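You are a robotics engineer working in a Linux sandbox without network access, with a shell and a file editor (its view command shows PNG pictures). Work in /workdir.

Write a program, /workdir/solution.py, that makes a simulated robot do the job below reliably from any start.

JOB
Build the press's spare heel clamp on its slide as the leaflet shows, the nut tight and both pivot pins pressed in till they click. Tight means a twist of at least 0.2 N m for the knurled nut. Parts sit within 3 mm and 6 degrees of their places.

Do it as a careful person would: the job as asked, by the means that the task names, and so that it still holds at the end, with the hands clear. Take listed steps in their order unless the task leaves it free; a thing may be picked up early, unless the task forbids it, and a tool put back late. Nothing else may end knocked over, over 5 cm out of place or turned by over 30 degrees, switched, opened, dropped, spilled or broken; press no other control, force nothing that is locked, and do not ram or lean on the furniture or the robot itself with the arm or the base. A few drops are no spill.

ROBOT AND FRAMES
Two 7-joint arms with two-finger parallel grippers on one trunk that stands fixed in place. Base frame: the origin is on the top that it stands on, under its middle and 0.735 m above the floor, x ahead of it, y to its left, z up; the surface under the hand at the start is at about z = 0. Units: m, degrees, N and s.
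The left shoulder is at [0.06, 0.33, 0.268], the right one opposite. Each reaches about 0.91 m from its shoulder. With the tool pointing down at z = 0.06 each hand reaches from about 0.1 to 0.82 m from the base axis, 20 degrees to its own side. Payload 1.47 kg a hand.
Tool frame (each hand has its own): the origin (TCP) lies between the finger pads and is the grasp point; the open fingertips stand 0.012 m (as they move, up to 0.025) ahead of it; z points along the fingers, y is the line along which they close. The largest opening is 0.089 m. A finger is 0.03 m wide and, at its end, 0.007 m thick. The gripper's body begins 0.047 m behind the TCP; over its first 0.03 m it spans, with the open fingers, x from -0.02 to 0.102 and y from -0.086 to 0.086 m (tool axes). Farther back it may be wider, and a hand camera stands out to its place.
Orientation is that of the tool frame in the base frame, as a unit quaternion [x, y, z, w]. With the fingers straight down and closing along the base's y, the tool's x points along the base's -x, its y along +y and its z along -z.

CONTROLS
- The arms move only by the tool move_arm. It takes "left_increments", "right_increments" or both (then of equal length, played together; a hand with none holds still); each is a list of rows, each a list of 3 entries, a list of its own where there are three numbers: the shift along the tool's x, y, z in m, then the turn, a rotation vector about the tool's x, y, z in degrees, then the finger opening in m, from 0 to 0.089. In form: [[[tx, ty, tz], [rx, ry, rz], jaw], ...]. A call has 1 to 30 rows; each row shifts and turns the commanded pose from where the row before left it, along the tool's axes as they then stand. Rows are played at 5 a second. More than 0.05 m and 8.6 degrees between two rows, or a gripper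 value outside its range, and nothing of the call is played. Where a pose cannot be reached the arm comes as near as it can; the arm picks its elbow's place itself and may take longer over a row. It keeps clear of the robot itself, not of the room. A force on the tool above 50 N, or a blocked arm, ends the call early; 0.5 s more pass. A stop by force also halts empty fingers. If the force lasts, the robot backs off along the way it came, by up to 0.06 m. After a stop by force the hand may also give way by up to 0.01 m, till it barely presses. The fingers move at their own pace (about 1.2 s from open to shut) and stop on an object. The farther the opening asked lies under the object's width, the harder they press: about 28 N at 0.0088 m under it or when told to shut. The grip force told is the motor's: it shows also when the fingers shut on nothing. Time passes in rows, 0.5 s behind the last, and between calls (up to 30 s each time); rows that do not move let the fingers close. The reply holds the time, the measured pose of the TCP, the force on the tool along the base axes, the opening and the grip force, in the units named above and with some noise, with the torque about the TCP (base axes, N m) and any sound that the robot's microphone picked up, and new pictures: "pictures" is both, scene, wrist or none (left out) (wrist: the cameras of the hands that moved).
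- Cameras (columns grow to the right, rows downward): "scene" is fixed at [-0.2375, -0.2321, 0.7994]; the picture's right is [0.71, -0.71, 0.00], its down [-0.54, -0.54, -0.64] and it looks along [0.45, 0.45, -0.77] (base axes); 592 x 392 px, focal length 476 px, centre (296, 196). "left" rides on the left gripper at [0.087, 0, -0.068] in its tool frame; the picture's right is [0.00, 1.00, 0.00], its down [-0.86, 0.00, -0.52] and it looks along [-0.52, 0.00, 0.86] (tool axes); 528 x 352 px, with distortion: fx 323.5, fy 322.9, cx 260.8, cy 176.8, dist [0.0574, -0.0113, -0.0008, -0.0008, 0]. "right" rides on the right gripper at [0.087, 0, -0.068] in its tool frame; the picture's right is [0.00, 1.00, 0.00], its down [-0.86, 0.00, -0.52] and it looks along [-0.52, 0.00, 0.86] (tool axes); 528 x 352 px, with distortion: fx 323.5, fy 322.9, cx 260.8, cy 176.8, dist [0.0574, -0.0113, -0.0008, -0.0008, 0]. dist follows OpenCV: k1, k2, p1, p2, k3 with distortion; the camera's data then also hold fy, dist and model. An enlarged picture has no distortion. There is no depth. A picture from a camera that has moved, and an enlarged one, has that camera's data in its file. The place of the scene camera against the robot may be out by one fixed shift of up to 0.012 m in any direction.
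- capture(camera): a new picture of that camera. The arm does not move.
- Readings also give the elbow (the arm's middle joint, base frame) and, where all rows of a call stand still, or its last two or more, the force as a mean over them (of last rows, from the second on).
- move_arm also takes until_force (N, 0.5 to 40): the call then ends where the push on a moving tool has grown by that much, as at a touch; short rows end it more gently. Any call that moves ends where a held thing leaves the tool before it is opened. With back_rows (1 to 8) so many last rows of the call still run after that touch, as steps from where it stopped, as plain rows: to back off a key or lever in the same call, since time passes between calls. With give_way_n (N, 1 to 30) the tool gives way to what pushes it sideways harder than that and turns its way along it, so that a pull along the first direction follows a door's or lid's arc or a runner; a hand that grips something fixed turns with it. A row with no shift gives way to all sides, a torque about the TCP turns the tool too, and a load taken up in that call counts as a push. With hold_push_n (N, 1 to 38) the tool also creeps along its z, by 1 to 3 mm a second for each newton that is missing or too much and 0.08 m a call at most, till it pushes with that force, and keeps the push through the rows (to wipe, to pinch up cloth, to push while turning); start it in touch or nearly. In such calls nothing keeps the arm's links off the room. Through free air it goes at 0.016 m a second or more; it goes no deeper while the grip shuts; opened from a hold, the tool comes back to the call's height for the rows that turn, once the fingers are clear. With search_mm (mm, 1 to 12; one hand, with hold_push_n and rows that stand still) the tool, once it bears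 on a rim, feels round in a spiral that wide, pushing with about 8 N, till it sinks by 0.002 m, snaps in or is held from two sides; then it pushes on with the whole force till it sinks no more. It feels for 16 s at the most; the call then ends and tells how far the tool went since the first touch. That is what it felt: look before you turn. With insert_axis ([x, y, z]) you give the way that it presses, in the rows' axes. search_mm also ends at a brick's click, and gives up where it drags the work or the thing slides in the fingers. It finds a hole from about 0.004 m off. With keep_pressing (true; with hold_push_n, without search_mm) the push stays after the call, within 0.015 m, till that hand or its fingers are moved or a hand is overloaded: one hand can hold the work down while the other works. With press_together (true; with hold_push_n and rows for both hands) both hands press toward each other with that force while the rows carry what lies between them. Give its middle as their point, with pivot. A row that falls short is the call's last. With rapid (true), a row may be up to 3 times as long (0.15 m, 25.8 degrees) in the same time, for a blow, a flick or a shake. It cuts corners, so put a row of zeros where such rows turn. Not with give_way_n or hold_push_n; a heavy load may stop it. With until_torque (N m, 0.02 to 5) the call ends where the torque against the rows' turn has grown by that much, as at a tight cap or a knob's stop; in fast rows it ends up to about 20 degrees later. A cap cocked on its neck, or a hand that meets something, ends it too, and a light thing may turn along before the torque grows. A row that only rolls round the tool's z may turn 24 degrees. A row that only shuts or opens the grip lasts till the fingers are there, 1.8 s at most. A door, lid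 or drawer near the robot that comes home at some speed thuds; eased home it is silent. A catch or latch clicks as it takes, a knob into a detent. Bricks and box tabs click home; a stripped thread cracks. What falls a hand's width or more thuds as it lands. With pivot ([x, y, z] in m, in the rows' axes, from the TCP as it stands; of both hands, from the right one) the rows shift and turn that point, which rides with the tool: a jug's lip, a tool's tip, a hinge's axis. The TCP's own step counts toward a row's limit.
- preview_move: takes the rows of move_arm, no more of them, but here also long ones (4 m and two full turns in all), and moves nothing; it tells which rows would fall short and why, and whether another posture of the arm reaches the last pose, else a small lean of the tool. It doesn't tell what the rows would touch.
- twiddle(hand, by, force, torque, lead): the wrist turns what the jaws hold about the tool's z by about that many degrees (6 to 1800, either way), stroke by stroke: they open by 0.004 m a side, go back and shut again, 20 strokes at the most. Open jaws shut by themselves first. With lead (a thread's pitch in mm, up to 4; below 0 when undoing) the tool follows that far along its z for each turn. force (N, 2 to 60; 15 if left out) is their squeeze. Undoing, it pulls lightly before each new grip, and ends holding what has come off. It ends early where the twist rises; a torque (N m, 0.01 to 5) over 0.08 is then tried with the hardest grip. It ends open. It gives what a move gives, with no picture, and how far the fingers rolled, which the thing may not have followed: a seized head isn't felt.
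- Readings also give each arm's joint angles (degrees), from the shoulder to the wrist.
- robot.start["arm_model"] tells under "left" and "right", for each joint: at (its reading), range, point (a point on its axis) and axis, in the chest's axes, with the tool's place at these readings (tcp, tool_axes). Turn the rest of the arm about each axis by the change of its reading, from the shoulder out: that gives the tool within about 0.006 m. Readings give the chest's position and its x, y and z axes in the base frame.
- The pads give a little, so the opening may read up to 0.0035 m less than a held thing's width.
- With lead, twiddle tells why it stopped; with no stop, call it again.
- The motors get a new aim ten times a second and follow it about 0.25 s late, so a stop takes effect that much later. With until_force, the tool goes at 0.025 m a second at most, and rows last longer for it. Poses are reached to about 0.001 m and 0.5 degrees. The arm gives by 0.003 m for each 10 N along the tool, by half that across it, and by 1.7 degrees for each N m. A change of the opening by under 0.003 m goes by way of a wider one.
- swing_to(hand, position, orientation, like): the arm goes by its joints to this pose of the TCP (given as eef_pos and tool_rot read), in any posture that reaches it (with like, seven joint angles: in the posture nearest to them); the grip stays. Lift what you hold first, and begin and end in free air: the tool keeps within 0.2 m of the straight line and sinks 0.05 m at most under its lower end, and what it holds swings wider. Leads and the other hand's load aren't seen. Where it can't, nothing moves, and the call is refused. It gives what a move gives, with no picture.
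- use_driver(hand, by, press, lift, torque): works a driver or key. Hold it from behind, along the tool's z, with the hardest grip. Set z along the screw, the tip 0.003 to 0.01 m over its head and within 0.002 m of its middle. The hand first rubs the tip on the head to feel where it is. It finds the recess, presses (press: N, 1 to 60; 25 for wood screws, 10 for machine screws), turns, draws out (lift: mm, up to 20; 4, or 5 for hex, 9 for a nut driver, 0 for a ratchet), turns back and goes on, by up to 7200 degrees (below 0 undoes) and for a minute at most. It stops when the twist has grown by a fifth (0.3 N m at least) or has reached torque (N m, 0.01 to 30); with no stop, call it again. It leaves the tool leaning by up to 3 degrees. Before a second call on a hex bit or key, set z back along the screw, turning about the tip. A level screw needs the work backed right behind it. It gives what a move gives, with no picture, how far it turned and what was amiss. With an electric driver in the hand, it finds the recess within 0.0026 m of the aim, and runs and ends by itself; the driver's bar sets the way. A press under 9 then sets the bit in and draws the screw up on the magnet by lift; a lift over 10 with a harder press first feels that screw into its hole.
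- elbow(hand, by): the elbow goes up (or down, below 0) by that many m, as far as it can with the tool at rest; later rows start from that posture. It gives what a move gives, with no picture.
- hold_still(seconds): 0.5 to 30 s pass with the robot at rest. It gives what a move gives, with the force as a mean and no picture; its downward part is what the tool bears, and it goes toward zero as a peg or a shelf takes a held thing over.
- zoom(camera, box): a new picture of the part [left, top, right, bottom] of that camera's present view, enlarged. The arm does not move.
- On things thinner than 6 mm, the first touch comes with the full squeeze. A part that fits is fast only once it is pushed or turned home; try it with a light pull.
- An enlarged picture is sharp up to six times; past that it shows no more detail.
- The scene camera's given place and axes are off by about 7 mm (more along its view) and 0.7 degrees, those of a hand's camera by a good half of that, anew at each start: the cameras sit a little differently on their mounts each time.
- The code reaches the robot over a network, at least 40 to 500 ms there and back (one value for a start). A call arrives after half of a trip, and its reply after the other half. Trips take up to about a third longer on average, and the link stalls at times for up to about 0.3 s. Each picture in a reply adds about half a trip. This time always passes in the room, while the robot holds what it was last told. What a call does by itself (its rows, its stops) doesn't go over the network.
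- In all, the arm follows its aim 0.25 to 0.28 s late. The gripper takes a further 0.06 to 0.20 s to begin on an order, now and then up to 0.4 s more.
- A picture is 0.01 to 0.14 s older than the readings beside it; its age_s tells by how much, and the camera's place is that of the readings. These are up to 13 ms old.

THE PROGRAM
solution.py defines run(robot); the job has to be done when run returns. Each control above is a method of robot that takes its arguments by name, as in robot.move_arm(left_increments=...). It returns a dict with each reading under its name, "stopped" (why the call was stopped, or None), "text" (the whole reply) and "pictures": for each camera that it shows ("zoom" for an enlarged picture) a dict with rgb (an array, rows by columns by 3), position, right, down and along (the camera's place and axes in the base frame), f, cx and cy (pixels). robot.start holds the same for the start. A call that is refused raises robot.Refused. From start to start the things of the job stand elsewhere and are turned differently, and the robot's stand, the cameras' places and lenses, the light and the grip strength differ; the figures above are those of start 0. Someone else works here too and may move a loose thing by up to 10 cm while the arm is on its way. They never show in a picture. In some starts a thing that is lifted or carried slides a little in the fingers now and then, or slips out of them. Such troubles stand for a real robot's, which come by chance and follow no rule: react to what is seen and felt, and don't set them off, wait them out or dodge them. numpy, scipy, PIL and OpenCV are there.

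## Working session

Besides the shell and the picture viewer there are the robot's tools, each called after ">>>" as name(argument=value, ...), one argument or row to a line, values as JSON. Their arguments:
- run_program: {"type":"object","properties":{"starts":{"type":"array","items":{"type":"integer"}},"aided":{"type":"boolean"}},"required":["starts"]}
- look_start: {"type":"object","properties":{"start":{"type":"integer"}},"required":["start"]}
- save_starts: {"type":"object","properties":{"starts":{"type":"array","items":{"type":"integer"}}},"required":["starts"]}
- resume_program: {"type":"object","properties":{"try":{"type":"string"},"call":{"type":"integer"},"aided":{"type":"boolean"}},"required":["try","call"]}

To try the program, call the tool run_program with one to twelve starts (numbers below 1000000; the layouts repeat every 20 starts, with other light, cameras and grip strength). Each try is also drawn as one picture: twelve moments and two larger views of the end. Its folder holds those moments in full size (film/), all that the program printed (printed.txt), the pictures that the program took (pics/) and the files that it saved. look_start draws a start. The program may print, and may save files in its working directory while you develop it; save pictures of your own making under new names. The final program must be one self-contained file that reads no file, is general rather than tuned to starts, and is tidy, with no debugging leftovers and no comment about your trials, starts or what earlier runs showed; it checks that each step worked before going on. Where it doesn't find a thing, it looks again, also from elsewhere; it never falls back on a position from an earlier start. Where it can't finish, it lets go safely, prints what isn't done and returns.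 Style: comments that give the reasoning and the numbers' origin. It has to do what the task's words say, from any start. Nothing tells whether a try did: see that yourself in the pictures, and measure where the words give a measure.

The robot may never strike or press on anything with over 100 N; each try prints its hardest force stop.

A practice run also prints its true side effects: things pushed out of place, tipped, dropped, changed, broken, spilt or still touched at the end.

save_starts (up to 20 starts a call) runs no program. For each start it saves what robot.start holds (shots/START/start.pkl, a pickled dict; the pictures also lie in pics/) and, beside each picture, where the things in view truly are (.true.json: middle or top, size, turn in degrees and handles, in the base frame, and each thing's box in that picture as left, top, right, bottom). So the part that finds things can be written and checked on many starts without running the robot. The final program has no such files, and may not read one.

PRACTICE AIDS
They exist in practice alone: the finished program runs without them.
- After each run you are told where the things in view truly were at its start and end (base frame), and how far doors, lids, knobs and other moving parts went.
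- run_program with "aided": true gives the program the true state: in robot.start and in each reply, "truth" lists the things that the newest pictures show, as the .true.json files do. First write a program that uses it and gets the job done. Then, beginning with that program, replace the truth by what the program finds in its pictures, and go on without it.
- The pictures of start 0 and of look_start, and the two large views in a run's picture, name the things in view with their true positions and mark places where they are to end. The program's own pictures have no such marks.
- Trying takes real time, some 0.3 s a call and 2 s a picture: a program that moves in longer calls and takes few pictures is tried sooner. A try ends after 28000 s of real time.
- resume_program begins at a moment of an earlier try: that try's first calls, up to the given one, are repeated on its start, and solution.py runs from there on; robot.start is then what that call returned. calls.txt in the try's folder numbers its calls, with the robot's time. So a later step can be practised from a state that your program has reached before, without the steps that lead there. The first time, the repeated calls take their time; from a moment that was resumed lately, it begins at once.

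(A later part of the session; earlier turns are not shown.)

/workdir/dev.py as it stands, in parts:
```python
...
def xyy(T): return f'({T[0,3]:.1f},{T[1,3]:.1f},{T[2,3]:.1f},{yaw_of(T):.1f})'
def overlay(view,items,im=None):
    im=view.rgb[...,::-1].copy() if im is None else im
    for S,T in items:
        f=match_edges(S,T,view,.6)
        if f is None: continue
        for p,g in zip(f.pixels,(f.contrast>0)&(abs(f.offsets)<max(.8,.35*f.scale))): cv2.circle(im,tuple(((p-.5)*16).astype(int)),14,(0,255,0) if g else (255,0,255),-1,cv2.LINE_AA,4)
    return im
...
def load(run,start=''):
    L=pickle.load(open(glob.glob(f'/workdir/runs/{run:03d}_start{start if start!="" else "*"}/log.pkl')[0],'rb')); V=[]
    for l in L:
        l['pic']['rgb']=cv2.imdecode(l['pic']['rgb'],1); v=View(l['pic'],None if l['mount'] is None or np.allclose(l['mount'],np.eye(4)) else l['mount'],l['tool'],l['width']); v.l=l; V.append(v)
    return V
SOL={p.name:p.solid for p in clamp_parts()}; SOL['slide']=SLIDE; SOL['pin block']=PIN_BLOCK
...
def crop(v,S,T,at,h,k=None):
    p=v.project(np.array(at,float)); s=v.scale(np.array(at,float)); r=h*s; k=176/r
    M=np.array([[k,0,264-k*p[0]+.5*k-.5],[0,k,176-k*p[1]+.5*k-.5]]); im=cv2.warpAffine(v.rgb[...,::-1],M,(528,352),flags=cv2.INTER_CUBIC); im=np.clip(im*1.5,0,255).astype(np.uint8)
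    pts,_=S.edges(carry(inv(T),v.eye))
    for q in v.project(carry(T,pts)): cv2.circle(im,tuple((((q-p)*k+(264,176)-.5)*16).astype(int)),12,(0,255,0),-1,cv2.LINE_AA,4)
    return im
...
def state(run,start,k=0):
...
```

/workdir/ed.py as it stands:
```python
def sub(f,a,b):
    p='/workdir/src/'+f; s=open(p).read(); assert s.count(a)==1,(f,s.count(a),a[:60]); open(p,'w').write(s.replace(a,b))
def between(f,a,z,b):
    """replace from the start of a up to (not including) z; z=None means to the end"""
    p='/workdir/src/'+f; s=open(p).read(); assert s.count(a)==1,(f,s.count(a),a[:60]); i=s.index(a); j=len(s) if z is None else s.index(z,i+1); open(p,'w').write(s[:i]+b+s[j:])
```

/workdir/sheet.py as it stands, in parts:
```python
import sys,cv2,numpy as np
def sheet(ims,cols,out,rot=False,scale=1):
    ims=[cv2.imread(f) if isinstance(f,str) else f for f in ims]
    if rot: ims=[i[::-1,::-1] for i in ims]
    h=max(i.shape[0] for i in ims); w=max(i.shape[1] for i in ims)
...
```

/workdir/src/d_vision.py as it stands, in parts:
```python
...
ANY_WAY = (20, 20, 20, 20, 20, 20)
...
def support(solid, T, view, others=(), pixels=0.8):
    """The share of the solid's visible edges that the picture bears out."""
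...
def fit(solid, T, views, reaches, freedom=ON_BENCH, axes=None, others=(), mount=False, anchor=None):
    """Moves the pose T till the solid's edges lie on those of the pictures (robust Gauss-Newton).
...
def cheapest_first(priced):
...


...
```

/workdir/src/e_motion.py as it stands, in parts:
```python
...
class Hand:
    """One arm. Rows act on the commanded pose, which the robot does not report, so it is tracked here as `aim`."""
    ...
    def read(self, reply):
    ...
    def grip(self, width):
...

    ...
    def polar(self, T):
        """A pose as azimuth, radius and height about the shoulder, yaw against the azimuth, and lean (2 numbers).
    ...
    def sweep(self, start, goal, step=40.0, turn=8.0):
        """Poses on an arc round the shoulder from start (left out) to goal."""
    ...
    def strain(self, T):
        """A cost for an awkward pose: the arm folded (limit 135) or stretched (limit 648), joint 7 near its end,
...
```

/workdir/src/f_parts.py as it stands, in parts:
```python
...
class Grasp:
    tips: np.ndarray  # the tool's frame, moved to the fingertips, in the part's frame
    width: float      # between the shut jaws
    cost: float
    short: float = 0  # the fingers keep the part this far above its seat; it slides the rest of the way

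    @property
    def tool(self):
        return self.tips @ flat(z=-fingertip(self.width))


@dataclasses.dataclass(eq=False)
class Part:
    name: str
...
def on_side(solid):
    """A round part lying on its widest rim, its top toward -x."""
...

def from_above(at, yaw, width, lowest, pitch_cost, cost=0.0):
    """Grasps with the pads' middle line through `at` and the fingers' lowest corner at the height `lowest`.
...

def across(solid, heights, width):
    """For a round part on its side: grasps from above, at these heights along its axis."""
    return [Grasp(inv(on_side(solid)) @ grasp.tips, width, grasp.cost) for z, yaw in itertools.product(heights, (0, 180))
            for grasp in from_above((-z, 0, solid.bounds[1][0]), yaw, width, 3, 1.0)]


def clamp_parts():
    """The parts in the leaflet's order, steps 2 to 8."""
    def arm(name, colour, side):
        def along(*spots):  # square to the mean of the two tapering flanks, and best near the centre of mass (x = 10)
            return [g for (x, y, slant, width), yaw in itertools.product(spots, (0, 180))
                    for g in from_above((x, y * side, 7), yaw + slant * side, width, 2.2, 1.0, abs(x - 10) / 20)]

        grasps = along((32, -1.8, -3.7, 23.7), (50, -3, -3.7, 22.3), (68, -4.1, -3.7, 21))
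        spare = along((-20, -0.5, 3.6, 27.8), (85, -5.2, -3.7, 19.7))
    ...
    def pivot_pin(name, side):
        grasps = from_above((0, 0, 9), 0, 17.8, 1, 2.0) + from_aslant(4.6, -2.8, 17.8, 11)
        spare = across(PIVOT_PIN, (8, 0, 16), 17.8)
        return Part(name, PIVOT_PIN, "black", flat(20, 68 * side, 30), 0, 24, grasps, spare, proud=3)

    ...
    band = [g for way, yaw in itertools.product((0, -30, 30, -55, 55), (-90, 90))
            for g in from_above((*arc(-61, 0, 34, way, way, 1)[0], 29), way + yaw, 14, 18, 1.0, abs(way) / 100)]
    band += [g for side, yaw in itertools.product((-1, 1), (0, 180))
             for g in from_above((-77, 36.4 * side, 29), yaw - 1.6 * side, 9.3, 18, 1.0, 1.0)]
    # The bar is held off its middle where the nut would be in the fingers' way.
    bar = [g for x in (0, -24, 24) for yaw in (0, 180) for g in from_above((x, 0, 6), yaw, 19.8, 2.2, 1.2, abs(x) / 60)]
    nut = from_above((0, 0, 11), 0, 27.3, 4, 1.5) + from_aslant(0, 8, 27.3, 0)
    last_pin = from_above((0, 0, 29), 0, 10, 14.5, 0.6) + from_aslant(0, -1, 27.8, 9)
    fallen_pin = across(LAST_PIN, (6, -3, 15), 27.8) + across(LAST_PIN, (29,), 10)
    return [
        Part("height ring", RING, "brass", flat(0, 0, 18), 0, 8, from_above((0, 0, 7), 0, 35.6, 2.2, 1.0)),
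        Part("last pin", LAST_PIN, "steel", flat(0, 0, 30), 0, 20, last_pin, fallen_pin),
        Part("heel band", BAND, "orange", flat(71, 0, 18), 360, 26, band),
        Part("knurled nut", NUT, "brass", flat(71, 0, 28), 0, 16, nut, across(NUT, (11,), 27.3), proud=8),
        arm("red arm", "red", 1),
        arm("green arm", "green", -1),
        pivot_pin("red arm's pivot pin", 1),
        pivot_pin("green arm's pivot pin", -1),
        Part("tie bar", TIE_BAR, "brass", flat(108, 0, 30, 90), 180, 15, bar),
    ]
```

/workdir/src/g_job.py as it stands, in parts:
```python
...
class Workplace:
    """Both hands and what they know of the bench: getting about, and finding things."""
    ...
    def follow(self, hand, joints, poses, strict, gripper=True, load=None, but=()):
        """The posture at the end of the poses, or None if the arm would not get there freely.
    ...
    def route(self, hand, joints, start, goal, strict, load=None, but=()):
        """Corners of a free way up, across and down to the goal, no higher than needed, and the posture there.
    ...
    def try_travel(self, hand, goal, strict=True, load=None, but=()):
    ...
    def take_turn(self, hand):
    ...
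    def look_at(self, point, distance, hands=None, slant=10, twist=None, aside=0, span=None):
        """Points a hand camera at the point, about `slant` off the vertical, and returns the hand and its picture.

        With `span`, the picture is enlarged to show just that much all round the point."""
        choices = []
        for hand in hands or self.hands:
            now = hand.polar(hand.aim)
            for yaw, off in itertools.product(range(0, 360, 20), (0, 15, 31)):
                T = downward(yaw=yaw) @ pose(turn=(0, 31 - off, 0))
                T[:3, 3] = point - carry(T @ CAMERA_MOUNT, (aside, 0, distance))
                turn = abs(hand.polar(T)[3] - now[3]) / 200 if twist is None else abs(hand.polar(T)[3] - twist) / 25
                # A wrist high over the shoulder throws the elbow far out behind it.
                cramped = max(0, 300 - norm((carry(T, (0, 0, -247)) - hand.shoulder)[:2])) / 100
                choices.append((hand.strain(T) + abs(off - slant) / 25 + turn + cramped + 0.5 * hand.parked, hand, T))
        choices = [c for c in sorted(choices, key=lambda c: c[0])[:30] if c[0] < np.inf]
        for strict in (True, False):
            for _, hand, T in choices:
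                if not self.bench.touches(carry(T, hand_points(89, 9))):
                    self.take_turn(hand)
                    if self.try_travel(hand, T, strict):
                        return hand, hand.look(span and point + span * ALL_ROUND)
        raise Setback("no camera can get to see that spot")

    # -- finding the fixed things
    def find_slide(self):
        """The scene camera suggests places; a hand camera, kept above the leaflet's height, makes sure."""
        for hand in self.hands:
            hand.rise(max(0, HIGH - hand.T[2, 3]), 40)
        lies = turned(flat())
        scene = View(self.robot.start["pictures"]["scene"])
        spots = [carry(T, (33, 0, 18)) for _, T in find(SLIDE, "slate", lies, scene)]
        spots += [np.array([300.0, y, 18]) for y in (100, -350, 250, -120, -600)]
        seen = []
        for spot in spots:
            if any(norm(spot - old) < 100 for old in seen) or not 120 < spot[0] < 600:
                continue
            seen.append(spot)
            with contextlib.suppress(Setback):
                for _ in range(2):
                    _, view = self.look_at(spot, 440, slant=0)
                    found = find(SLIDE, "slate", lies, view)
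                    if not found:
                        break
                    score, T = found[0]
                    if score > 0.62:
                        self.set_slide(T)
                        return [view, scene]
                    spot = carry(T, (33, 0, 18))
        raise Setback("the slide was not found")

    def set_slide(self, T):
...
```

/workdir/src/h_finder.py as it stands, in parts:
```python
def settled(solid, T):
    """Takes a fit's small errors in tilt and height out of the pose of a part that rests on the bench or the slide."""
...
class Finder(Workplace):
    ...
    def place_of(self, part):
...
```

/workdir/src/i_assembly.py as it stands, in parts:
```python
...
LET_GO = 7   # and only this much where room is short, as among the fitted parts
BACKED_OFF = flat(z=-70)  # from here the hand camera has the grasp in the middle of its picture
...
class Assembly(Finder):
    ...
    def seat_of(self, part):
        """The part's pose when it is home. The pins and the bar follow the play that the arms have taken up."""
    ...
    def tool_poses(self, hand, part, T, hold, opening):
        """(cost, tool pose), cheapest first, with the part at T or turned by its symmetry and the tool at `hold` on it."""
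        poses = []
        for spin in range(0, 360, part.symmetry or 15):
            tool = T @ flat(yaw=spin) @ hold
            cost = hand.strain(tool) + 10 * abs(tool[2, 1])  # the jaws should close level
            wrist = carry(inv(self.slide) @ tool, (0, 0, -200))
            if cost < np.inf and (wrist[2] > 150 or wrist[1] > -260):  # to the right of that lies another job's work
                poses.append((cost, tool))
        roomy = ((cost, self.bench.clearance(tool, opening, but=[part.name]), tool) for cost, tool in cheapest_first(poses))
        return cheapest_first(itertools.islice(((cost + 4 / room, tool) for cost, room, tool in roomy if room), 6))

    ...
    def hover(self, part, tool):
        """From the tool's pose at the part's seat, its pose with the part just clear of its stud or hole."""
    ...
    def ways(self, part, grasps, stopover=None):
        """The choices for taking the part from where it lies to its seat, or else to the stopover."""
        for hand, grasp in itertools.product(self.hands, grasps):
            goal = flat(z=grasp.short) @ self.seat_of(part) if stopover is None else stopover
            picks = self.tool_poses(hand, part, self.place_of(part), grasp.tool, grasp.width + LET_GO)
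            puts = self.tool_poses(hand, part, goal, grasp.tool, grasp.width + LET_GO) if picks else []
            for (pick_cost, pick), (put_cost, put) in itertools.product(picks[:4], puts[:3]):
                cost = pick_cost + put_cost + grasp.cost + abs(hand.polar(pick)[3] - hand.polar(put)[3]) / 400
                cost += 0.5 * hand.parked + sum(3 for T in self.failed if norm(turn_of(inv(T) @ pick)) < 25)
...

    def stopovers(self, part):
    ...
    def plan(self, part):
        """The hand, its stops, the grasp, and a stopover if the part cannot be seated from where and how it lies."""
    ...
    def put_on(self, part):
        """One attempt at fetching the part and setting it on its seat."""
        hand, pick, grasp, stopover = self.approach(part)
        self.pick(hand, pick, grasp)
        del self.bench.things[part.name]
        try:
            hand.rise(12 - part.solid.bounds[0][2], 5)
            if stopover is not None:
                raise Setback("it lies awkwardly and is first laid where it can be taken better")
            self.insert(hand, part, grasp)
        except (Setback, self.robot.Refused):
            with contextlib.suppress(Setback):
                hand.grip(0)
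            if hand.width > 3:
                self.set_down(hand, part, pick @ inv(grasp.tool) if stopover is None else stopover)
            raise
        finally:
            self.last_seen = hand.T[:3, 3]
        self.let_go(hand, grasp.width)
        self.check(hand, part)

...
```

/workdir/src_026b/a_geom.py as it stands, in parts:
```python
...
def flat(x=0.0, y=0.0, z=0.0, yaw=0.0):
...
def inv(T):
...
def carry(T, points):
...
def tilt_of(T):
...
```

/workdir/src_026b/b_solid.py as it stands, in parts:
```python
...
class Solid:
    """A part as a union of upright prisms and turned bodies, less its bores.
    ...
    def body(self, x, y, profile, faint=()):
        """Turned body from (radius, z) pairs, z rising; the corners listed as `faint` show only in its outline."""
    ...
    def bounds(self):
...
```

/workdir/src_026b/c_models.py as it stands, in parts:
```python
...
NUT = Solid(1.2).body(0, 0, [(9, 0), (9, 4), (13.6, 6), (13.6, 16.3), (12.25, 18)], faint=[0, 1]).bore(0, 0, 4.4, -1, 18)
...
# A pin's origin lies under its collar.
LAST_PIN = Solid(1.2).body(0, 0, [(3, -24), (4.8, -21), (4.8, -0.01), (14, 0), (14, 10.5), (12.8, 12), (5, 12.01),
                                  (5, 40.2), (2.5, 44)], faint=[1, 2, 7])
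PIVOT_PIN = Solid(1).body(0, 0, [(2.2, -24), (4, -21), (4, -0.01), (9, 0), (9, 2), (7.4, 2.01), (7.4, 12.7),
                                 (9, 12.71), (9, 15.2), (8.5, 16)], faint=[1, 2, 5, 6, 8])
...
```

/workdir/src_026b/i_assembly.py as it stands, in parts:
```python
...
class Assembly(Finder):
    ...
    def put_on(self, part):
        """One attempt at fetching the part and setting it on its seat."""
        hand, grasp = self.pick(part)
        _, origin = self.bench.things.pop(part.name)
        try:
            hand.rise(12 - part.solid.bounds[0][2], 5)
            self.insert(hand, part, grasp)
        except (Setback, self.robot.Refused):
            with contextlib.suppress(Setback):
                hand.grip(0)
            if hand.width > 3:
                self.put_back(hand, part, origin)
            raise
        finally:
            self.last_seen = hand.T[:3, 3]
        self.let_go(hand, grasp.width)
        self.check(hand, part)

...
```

```bash
cd /workdir && cat > t.py <<'P'
from ed import *
sub('i_assembly.py',"""                yield cost, hand, [(pick @ BACKED_OFF, pick), (self.hover(part, put), put)], grasp, stopover
""","""                stops = [(pick @ BACKED_OFF, pick), (self.hover(part, put), put)]
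                yield cost, hand, stops, grasp, None if stopover is None else put @ inv(grasp.tool)
""")
sub('i_assembly.py',"        _, origin = self.bench.things.pop(part.name)\n","        del self.bench.things[part.name]\n")
sub('i_assembly.py',"origin if stopover is None else stopover","pick @ inv(grasp.tool) if stopover is None else stopover")
P
python3 t.py; cat > why.py <<'P'
from dev import *
Hand.reaches=lambda s,g:True
Workplace.take_turn=Workplace.raise_elbow=lambda s,h:None
def why(run,s,k=None,n=3):
    S=pickle.load(open(f'runs/{run:03d}_start{s}/states.pkl','rb'))
    if k is None: k=next(i for i,x in enumerate(S) if len(x)==4)
    name=[x['step'] for x in S[:k+1] if 'step' in x][-1]
    w,d=state(run,s,k); part=next(p for p in w.parts if p.name==name); w.set_slide(w.slide)
    w.bench.things[name]=(part.solid,settled(part.solid,w.place_of(part)))
    print('##',s,k,name,xyy(w.place_of(part)),round(tilt_of(w.place_of(part))),'slide frame',xyy(inv(w.slide)@w.place_of(part)),[(h.side,h.parked,h.polar(h.aim).round()[:4],h.joints.round()) for h in w.hands])
    for h in w.hands:
        rows=[]
        for i,g in enumerate([*part.grasps,*part.spare_grasps]):
            a=w.tool_poses(h,part,w.place_of(part),g.tool,g.width+LET_GO); b=w.tool_poses(h,part,flat(z=g.short)@w.seat_of(part),g.tool,g.width+LET_GO) if g in part.grasps else []
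            rows.append((i,a,b,g))
        print(h.side,'picks',[i for i,a,b,g in rows if a],'puts',[i for i,a,b,g in rows if b])
        ch=cheapest_first((x[0]+y[0]+g.cost,i,x[1],y[1]) for i,a,b,g in rows for x in a[:4] for y in b[:3])
        for c,i,pick,put in ch[:n]:
            q,T,res=h.joints,h.aim,[]
            for above,below in ((pick@BACKED_OFF,pick),(w.hover(part,put),put)):
                way,q=w.route(h,q,T,above,False)
                if way is None: res.append('no route'); break
                res.append('ok' if w.follow(h,q,h.sweep(above,below),False,gripper=False) is not None else 'no descent'); T=above
            print('  ',round(c,1),i,h.polar(pick).round(),h.polar(put).round(),res)
    t0=time.time()
    try: w.plan(part)
    except Setback as e: print('  ',e)
    print('  time',round(time.time()-t0,1))
    return w,part
if __name__=='__main__':
    for s in sys.argv[2:]: why(int(sys.argv[1]),*map(int,s.split(':')),n=2)
P
python3 why.py 26 1 7 8 9
```

```text
## 1 6 last pin (217.7,18.3,18.0,-40.2) 95 slide frame (-2.6,-116.9,18.0,-40.1) [('left', False, array([-59., 349., 153.,  79.]), array([ 28., -20.,  31., 147.,  14.,  51.,  69.])), ('right', True, array([-29., 410., 330., 100.]), array([ -4., -14., -22., 114.,  -5.,  80., -95.]))]
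left picks [] puts [0, 1, 2, 3, 4, 5]
right picks [] puts [0, 1, 2, 3, 4, 5]
  stopover (192.2,-8.9,14.0,144.0)
  stopover (319.6,475.1,14.0,96.0)
  stopover (312.6,471.0,14.0,144.0)
  stopover (323.7,455.6,14.0,-72.0)
  stopover (315.7,456.5,14.0,-120.0)
   neither hand can get hold of it
  time 5.6
## 7 6 red arm (206.0,167.0,0.0,143.6) 0 slide frame (51.7,201.1,0.0,8.6) [('left', True, array([ 60., 409., 330.,  -1.]), array([-26., -16., -29., 114.,  -8.,  80.,   6.])), ('right', False, array([ 75., 489., 150., -15.]), array([ 61.,  -2.,  12., 144., -41.,  10.,  52.]))]
left picks [35, 36, 37, 38, 39] puts [0, 1, 2, 3, 4, 5, 6, 7, 8, 9, 10, 11, 12, 13, 14, 15, 16, 17, 18, 19, 20, 21, 22, 23, 24, 25, 26, 27, 28, 29]
right picks [30, 32, 34, 35, 36, 38] puts [0, 1, 2, 4, 5, 6, 7, 8, 10, 12, 14, 15, 16, 18, 20, 22, 24, 25, 26, 28]
  stopover (524.4,450.2,0.0,-161.0)
  stopover (302.1,135.6,0.0,135.0)
  choose right 4.98 3.75 True [array([ 71., 511.,  29.,  76.,  10.,  -2.]), array([ 60., 519.,  29.,  79.,  10.,  -2.])]
  time 7.2
## 8 20 tie bar (370.3,-536.1,0.0,75.2) 0 slide frame (150.7,-170.6,0.0,75.3) [('left', True, array([  13.,  409.,  330., -100.]), array([ 11., -15., -21., 114.,  -5.,  79., -95.])), ('right', False, array([-33., 220., 127., -43.]), array([-28., -38., -11., 166.,  -1.,  61.,  40.]))]
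left picks [] puts [12, 13, 14, 16, 18, 19, 21, 23, 24, 27, 28, 29]
right picks [0, 1, 2, 3, 4, 5, 6, 7, 8, 9, 10, 11, 12, 13, 14, 15, 16, 17, 18, 19, 20, 21, 22, 23, 24, 25, 26, 27, 28, 29] puts [10, 11, 12, 13, 14, 15, 16, 17, 18, 19, 20, 21, 22, 23, 24, 25, 26, 27, 28, 29]
   2.4 15 [-37. 381.  27. -68.   0.   0.] [-12. 273.  57. -76.   0.   0.] ['ok', 'ok']
   2.4 20 [-37. 381.  27. -68.   0.   0.] [-12. 273.  57. -76.   0.   0.] ['ok', 'ok']
  choose right 2.45 2.45 True [array([-37., 381.,  27., -68.,   0.,   0.]), array([-12., 273.,  57., -76.,   0.,   0.])]
  time 0.6
## 9 6 red arm (106.2,237.2,0.0,15.5) 0 slide frame (-114.3,151.8,0.0,15.5) [('left', True, array([ 63., 410., 329.,  85.]), array([-63., -14.,  -0., 115.,  -0.,  79.,  85.])), ('right', False, array([ 61., 476., 127., -61.]), array([ 77.,   9., -16., 124.,   3.,  47.,  58.]))]
left picks [23, 29, 41, 43, 47, 49] puts [0, 1, 2, 3, 4, 5, 6, 7, 8, 9, 10, 11, 12, 13, 14, 15, 16, 17, 18, 19, 20, 21, 22, 23, 24, 25, 26, 27, 28, 29]
   7.8 23 [-32. 143.  30.  44. -14.  14.] [-35. 314.  48.  32. -10.  17.] ['ok', 'no route']
   10.7 29 [ -32.  143.   30. -136.  -14.   14.] [ -35.  314.   48. -148.  -10.   17.] ['ok', 'no route']
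right picks [23, 29, 43, 49] puts [0, 1, 2, 3, 4, 5, 6, 7, 8, 9, 10, 11, 12, 13, 14, 15, 16, 17, 18, 19, 20, 21, 22, 23, 24, 25, 26, 27, 28, 29]
   12.2 29 [ 78. 596.  30. 114.  18.   8.] [ 62. 543.  48. 115.  18.   8.] ['ok', 'ok']
   12.5 23 [ 78. 596.  30. -66.  18.   8.] [ 62. 543.  48. -65.  18.   8.] ['ok', 'ok']
  choose right 12.24 8.35 True [array([ 78., 596.,  30., 114.,  18.,   8.]), array([ 62., 543.,  48., 115.,  18.,   8.])]
  time 0.7
```

```bash
cd /workdir && grep -n "examine\|cands\|sight" runs/026_start1/dbg.txt | tail -8 | cut -c1-200; grep -n "red arm\|green arm\|leaflet" runs/026_start7/dbg.txt | head -12 | cut -c1-200; cat > t.py <<'P'
from dev import *
ims=[]
for s in (1,7):
    V=load(26,s)
    for v in V[-3:]: ims.append(overlay(v,[(SOL[n],T) for n,T in v.l['items'][:1]]))
sheet(ims,3,'pics/a.png')
P
python3 t.py
```

```text
99:  cands 50 [(0.29, '(173.0,45.6,14.0,-61.4,tilt90)'), (0.27, '(168.1,55.7,14.0,115.9,tilt90)'), (0.26, '(174.1,49.9,14.0,-19.7,tilt90)')]
100:  cands 51 [(0.39, '(428.6,145.7,14.0,74.7,tilt90)'), (0.33, '(454.9,73.4,14.0,-48.9,tilt90)'), (0.32, '(454.4,68.1,14.0,-107.7,tilt90)')]
101:  cands 52 [(0.39, '(104.4,298.5,14.0,-124.1,tilt90)'), (0.39, '(113.4,312.9,14.0,58.5,tilt90)'), (0.32, '(16.4,351.1,14.0,-116.4,tilt90)')]
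102:  cands 53 [(0.52, '(216.7,17.8,14.0,-25.0,tilt90)'), (0.47, '(207.0,22.2,14.0,155.6,tilt90)'), (0.44, '(419.9,-55.3,14.0,85.1,tilt90)')]
103:  examine 54 last pin 0.68 (216.7,17.8,14.0,-25.0,tilt90) (218.2,17.9,18.3,-20.1,tilt95)
108:  cands 56 [(0.38, '(-29.8,-41.2,14.0,-13.5,tilt90)'), (0.35, '(-24.5,-49.1,14.0,-143.2,tilt90)'), (0.35, '(-42.0,-39.9,14.0,-177.4,tilt90)')]
109:  cands 57 [(0.5, '(215.7,20.4,14.0,-16.9,tilt90)'), (0.34, '(204.2,23.0,14.0,170.1,tilt90)'), (0.27, '(303.6,46.1,14.0,-179.7,tilt90)')]
110:  examine 58 last pin 0.64 (215.7,20.4,14.0,-16.9,tilt90) (217.3,17.9,17.0,-43.5,tilt97)
1:leaflet 0.75 (215.6,584.7,8.7,137.6)
5:  sight 0 red arm 0.92 (272.5,160.8,0.0,142.8)
6:  sight 0 green arm 0.73 (191.4,121.5,0.0,124.0)
7:  sight 0 red arm's pivot pin 0.86 (538.7,317.3,28.0,10.1)
8:  sight 0 green arm's pivot pin 0.71 (640.2,337.4,28.0,14.8)
11:  sight 1 red arm 0.96 (277.3,156.9,0.0,143.1)
12:  sight 1 green arm 0.83 (195.8,116.4,0.0,124.5)
16:  sight 2 red arm's pivot pin 0.89 (539.0,317.3,28.0,17.1)
17:  sight 2 green arm's pivot pin 0.89 (641.9,337.8,28.0,12.0)
61:== red arm 398.2
64:  sight 22 red arm 0.91 (275.1,159.1,0.0,143.0)
65:red arm: the fingers met something on the way to it
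```

View /workdir/pics/a.png

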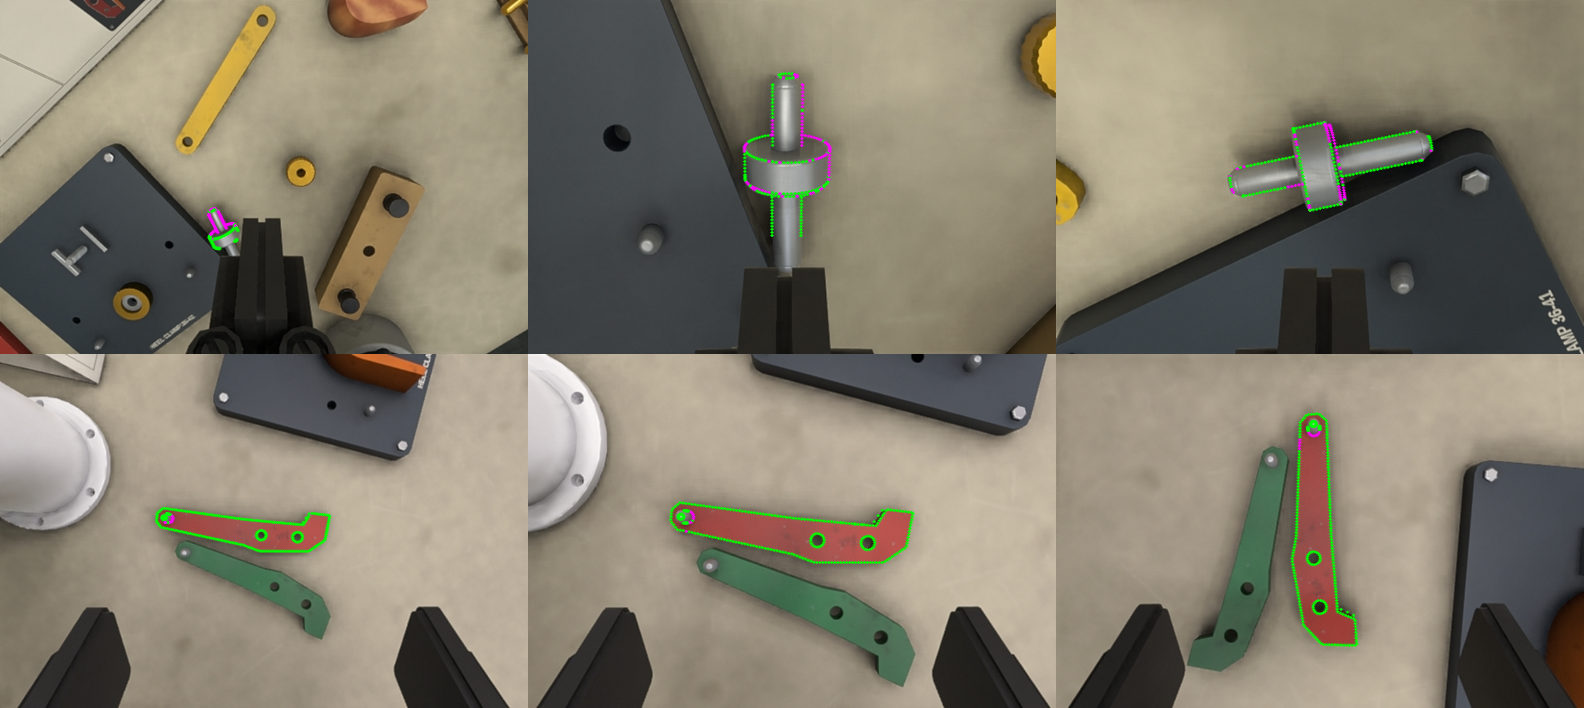

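```bash
cd /workdir && cat > t.py <<'P'
from dev import *
V=load(26,1); ks=[k for k,v in enumerate(V) if v.l['who'][-2]=='examine' and v.l['items'] and v.l['items'][0][0]=='last pin']
vs=[V[k] for k in ks]; print(ks)
T=V[-1].l['items'][0][1]
T=fit(LAST_PIN,T,vs,(2,1,.7,.5),ANY_WAY); print(xyy(T),tilt_of(T),[round(support(LAST_PIN,T,v),2) for v in vs])
ims=[crop(v,LAST_PIN,T,carry(T,(0,0,10)),27) for v in (V[-1],V[-2],vs[0],vs[1])]
sheet(ims,2,'pics/a.png',scale=1.4)
P
python3 t.py
```

```text
[23, 24, 27, 28, 32, 33, 35, 36, 41, 42, 48, 49, 54, 55, 58, 59]
(217.4,18.1,16.9,-51.0) 96.30339939596374 [np.float64(0.35), np.float64(0.58), np.float64(0.4), np.float64(0.54), np.float64(0.51), np.float64(0.67), np.float64(0.42), np.float64(0.67), np.float64(0.57), np.float64(0.62), np.float64(0.51), np.float64(0.6), np.float64(0.26), np.float64(0.64), np.float64(0.54), np.float64(0.63)]
```

View /workdir/pics/a.png

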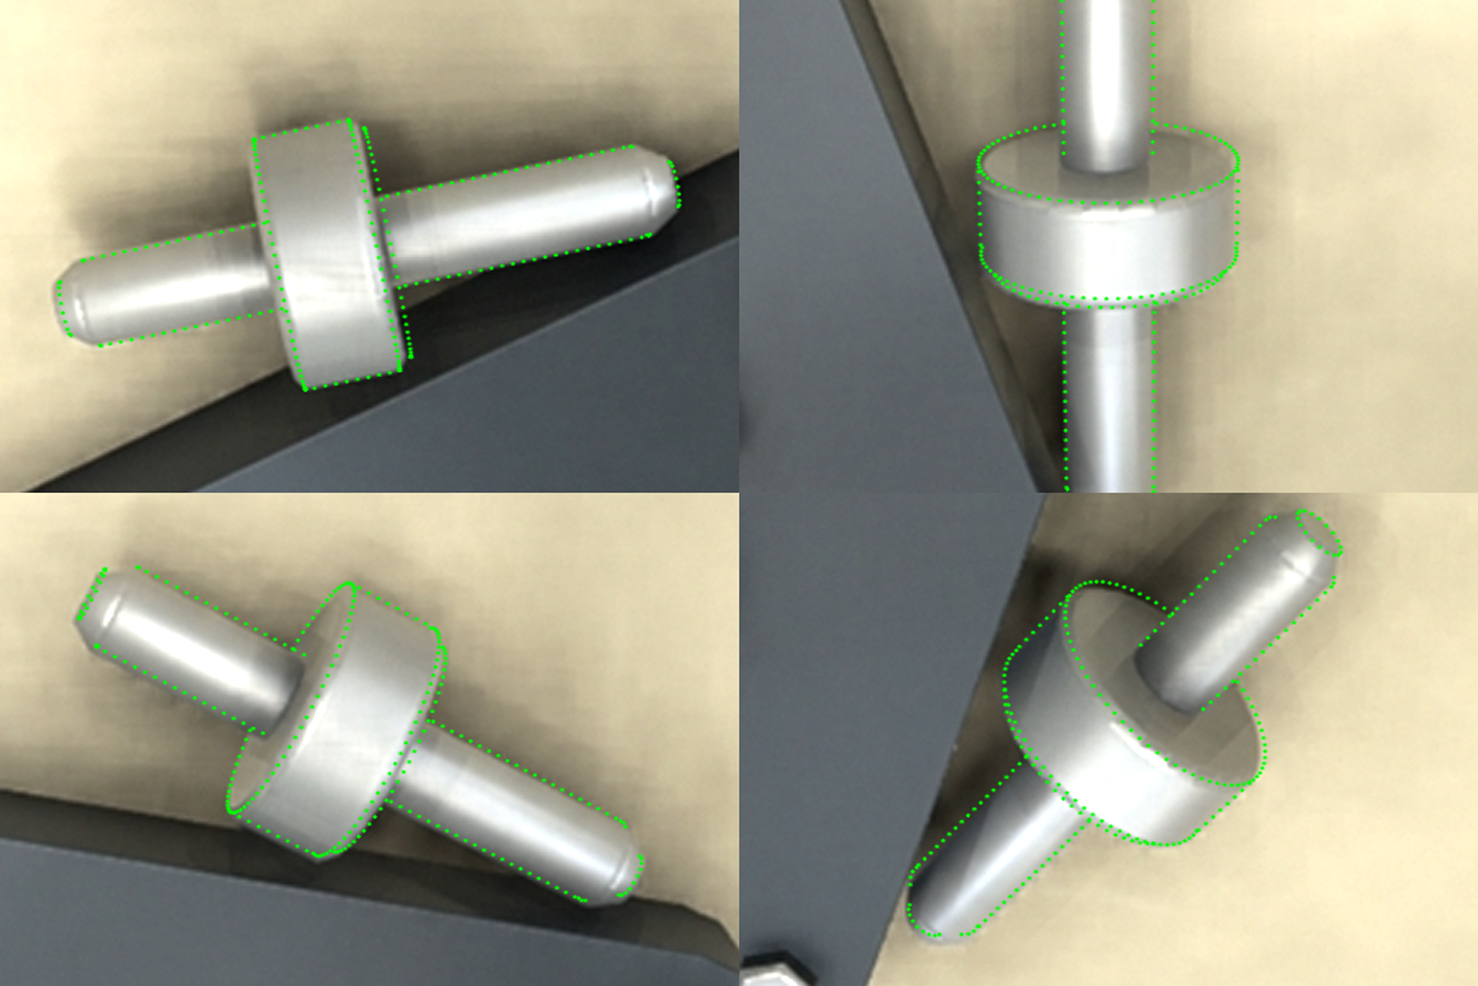

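```bash
cd /workdir && cat > t.py <<'P'
from dev import *
V=load(26,1); pairs=[(V[k],V[k+1]) for k in (23,27,32,35,41,48)]
T0=V[-1].l['items'][0][1]
stand=[]
for s in (12,15,7,8,9):
    for v in load(26,s):
        for n,T in v.l['items']:
            if n=='last pin' and v.l['who'][-1] in('approach','check','see_held'): stand.append((v,T))
def mk(p):
    return Solid(1.2).body(0,0,[(p[0],p[1]),(p[2],p[3]),(p[2],-0.01),(p[4],0),(p[5],p[6]),(p[5],p[7]),(p[4],12),(p[8],12.01),(p[8],p[9]),(p[10],p[11])],faint=F)
def score(S):
    a=[]
    for vs in pairs:
        T=fit(S,T0,list(vs),(2,1.5,1,.7,.5),ANY_WAY); a+=[support(S,T,v) for v in vs]
    b=[support(S,fit(S,T,[v],(1,.7,.5),(3,3,1,1,1,1)),v) for v,T in stand]
    return np.mean(a),np.mean(b)
print(len(stand),score(LAST_PIN))
p=np.array([3,-24,4.8,-21.7,13.2,14,0.8,11.2,5,41.5,2.5,44.3])
for F in ([1,2,3,6,8],[1,2,4,5,8],[1,2,3,8],[1,3,6,8]): print(F,score(mk(p)))
F=[1,2,3,6,8]; best=sum(score(mk(p)))
for it in range(2):
  for i in range(len(p)):
    for d in (-1,1):
        q=p.copy(); q[i]+=d*(0.15 if i in(2,5,8) else 0.35); s=sum(score(mk(q)))
        if s>best+0.002: best,p=s,q
  print(p,score(mk(p)))
P
time python3 t.py
```

```text
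17 (np.float64(0.63251263753911), np.float64(0.8043115628786232))
[1, 2, 3, 6, 8] (np.float64(0.6466695259872312), np.float64(0.8653737684748639))
[1, 2, 4, 5, 8] (np.float64(0.6859732554437873), np.float64(0.8320819704760369))
[1, 2, 3, 8] (np.float64(0.6398185412816874), np.float64(0.8304953491734699))
[1, 3, 6, 8] (np.float64(0.6487047214308189), np.float64(0.8653737684748639))
[  2.65 -24.     4.95 -21.7   12.85  13.85   0.8   11.2    5.    41.15   2.85  44.3 ] (np.float64(0.6668844018964294), np.float64(0.8809891296690427))
[  2.65 -24.     4.95 -21.35  13.2   13.85   0.8   11.2    5.    41.15   2.85  44.3 ] (np.float64(0.6753407182914654), np.float64(0.8817777889372999))
real	0m30.753s
user	0m30.193s
sys	0m0.732s
```

```bash
cd /workdir && cat > t.py <<'P'
from ed import *
between('c_models.py',"LAST_PIN = ","PIVOT_PIN = ",'''LAST_PIN = Solid(1.2).body(0, 0, [(2.7, -24), (4.9, -21.5), (4.9, -0.01), (13.2, 0), (13.9, 0.8), (13.9, 11.2),
                                  (13.2, 12), (5, 12.01), (5, 41.2), (2.8, 44.3)], faint=[1, 2, 3, 6, 8])
''')
between('f_parts.py',"def across(","def clamp_parts",'''def fallen_grasps(solid, sideways, endways):
    """From above, on a round part on its side: (z on its axis, width) across it, (z, width, lowest) along it."""
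    radius = solid.bounds[1][0]
    grasps = [g for (z, width), yaw in itertools.product(sideways, (0, 180))
              for g in from_above((-z, 0, radius), yaw, width, 3, 1.0)]
    grasps += [g for (z, width, lowest), aside, yaw in itertools.product(endways, (0, -9, 9), (90, -90))
               for g in from_above((-z, aside, lowest + 5), yaw, width, lowest, 1.0, 1 + abs(aside) / 9)[:1]]
    return [Grasp(inv(on_side(solid)) @ grasp.tips, grasp.width, grasp.cost) for grasp in grasps]


''')
sub('f_parts.py',"across(PIVOT_PIN, (8, 0, 16), 17.8)","fallen_grasps(PIVOT_PIN, [(8, 17.8), (0, 17.8), (16, 17.8), (-16, 8)], [(-4, 40, 3)])")
sub('f_parts.py',"    fallen_pin = across(LAST_PIN, (6, -3, 15), 27.8) + across(LAST_PIN, (29,), 10)\n","""    fallen_nut = fallen_grasps(NUT, [(11, 27.3)], [(9, 18, 8), (9, 18, 18.5)])
    fallen_pin = fallen_grasps(LAST_PIN, [(6, 27.8), (-3, 27.8), (15, 27.8), (29, 10), (-16, 9.8)], [(6, 12, 20.5)])
""")
sub('f_parts.py',"across(NUT, (11,), 27.3)","fallen_nut")
sub('f_parts.py','''    @property
    def upright(self):''','''    @property
    def proof(self):
        """The share of its edges that a picture must bear out. Glints on bright steel hide many of them."""
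        return 0.52 if self.colour == "steel" else 0.62

    @property
    def upright(self):''')
s=open('src/h_finder.py').read(); open('src/h_finder.py','w').write(s.replace('score > 0.62','score > part.proof'))
sub('i_assembly.py',"cost = hand.strain(tool) + 10 * abs(tool[2, 1])  # the jaws should close level","cost = hand.strain(tool) + 10 * abs(tool[2, 1]) + 2 * (1 + tool[2, 2])  # best with level jaws, from above")
sub('g_job.py','''                    self.take_turn(hand)
                    if self.try_travel(hand, T, strict):
                        return''','''                    self.take_turn(hand)
                    if self.try_travel(hand, T, strict):
                        if hand.width < 80:
                            hand.grip(89)  # takes the fingers out of the picture's middle
                        return''')
P
python3 t.py; python3 why.py 26 1 | tail -5; ./build.sh dev; python3 lint.py | grep -v long
```

```text
left picks [46, 47, 48, 49, 50, 51, 52, 53, 54, 55, 56, 57, 58, 59, 60, 61] puts [0, 1, 2, 3, 4, 5]
right picks [46, 47, 48, 49, 50, 51, 52, 53, 54, 55, 56, 58, 60] puts [0, 1, 2, 3, 4, 5]
  stopover (192.1,-8.8,13.9,144.0)
  choose left 3.37 3.37 True [array([-65., 345.,  49., -45.,   8.,   1.]), array([-68., 369.,  45., 122.,  -0.,   0.])]
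  time 2.1
```

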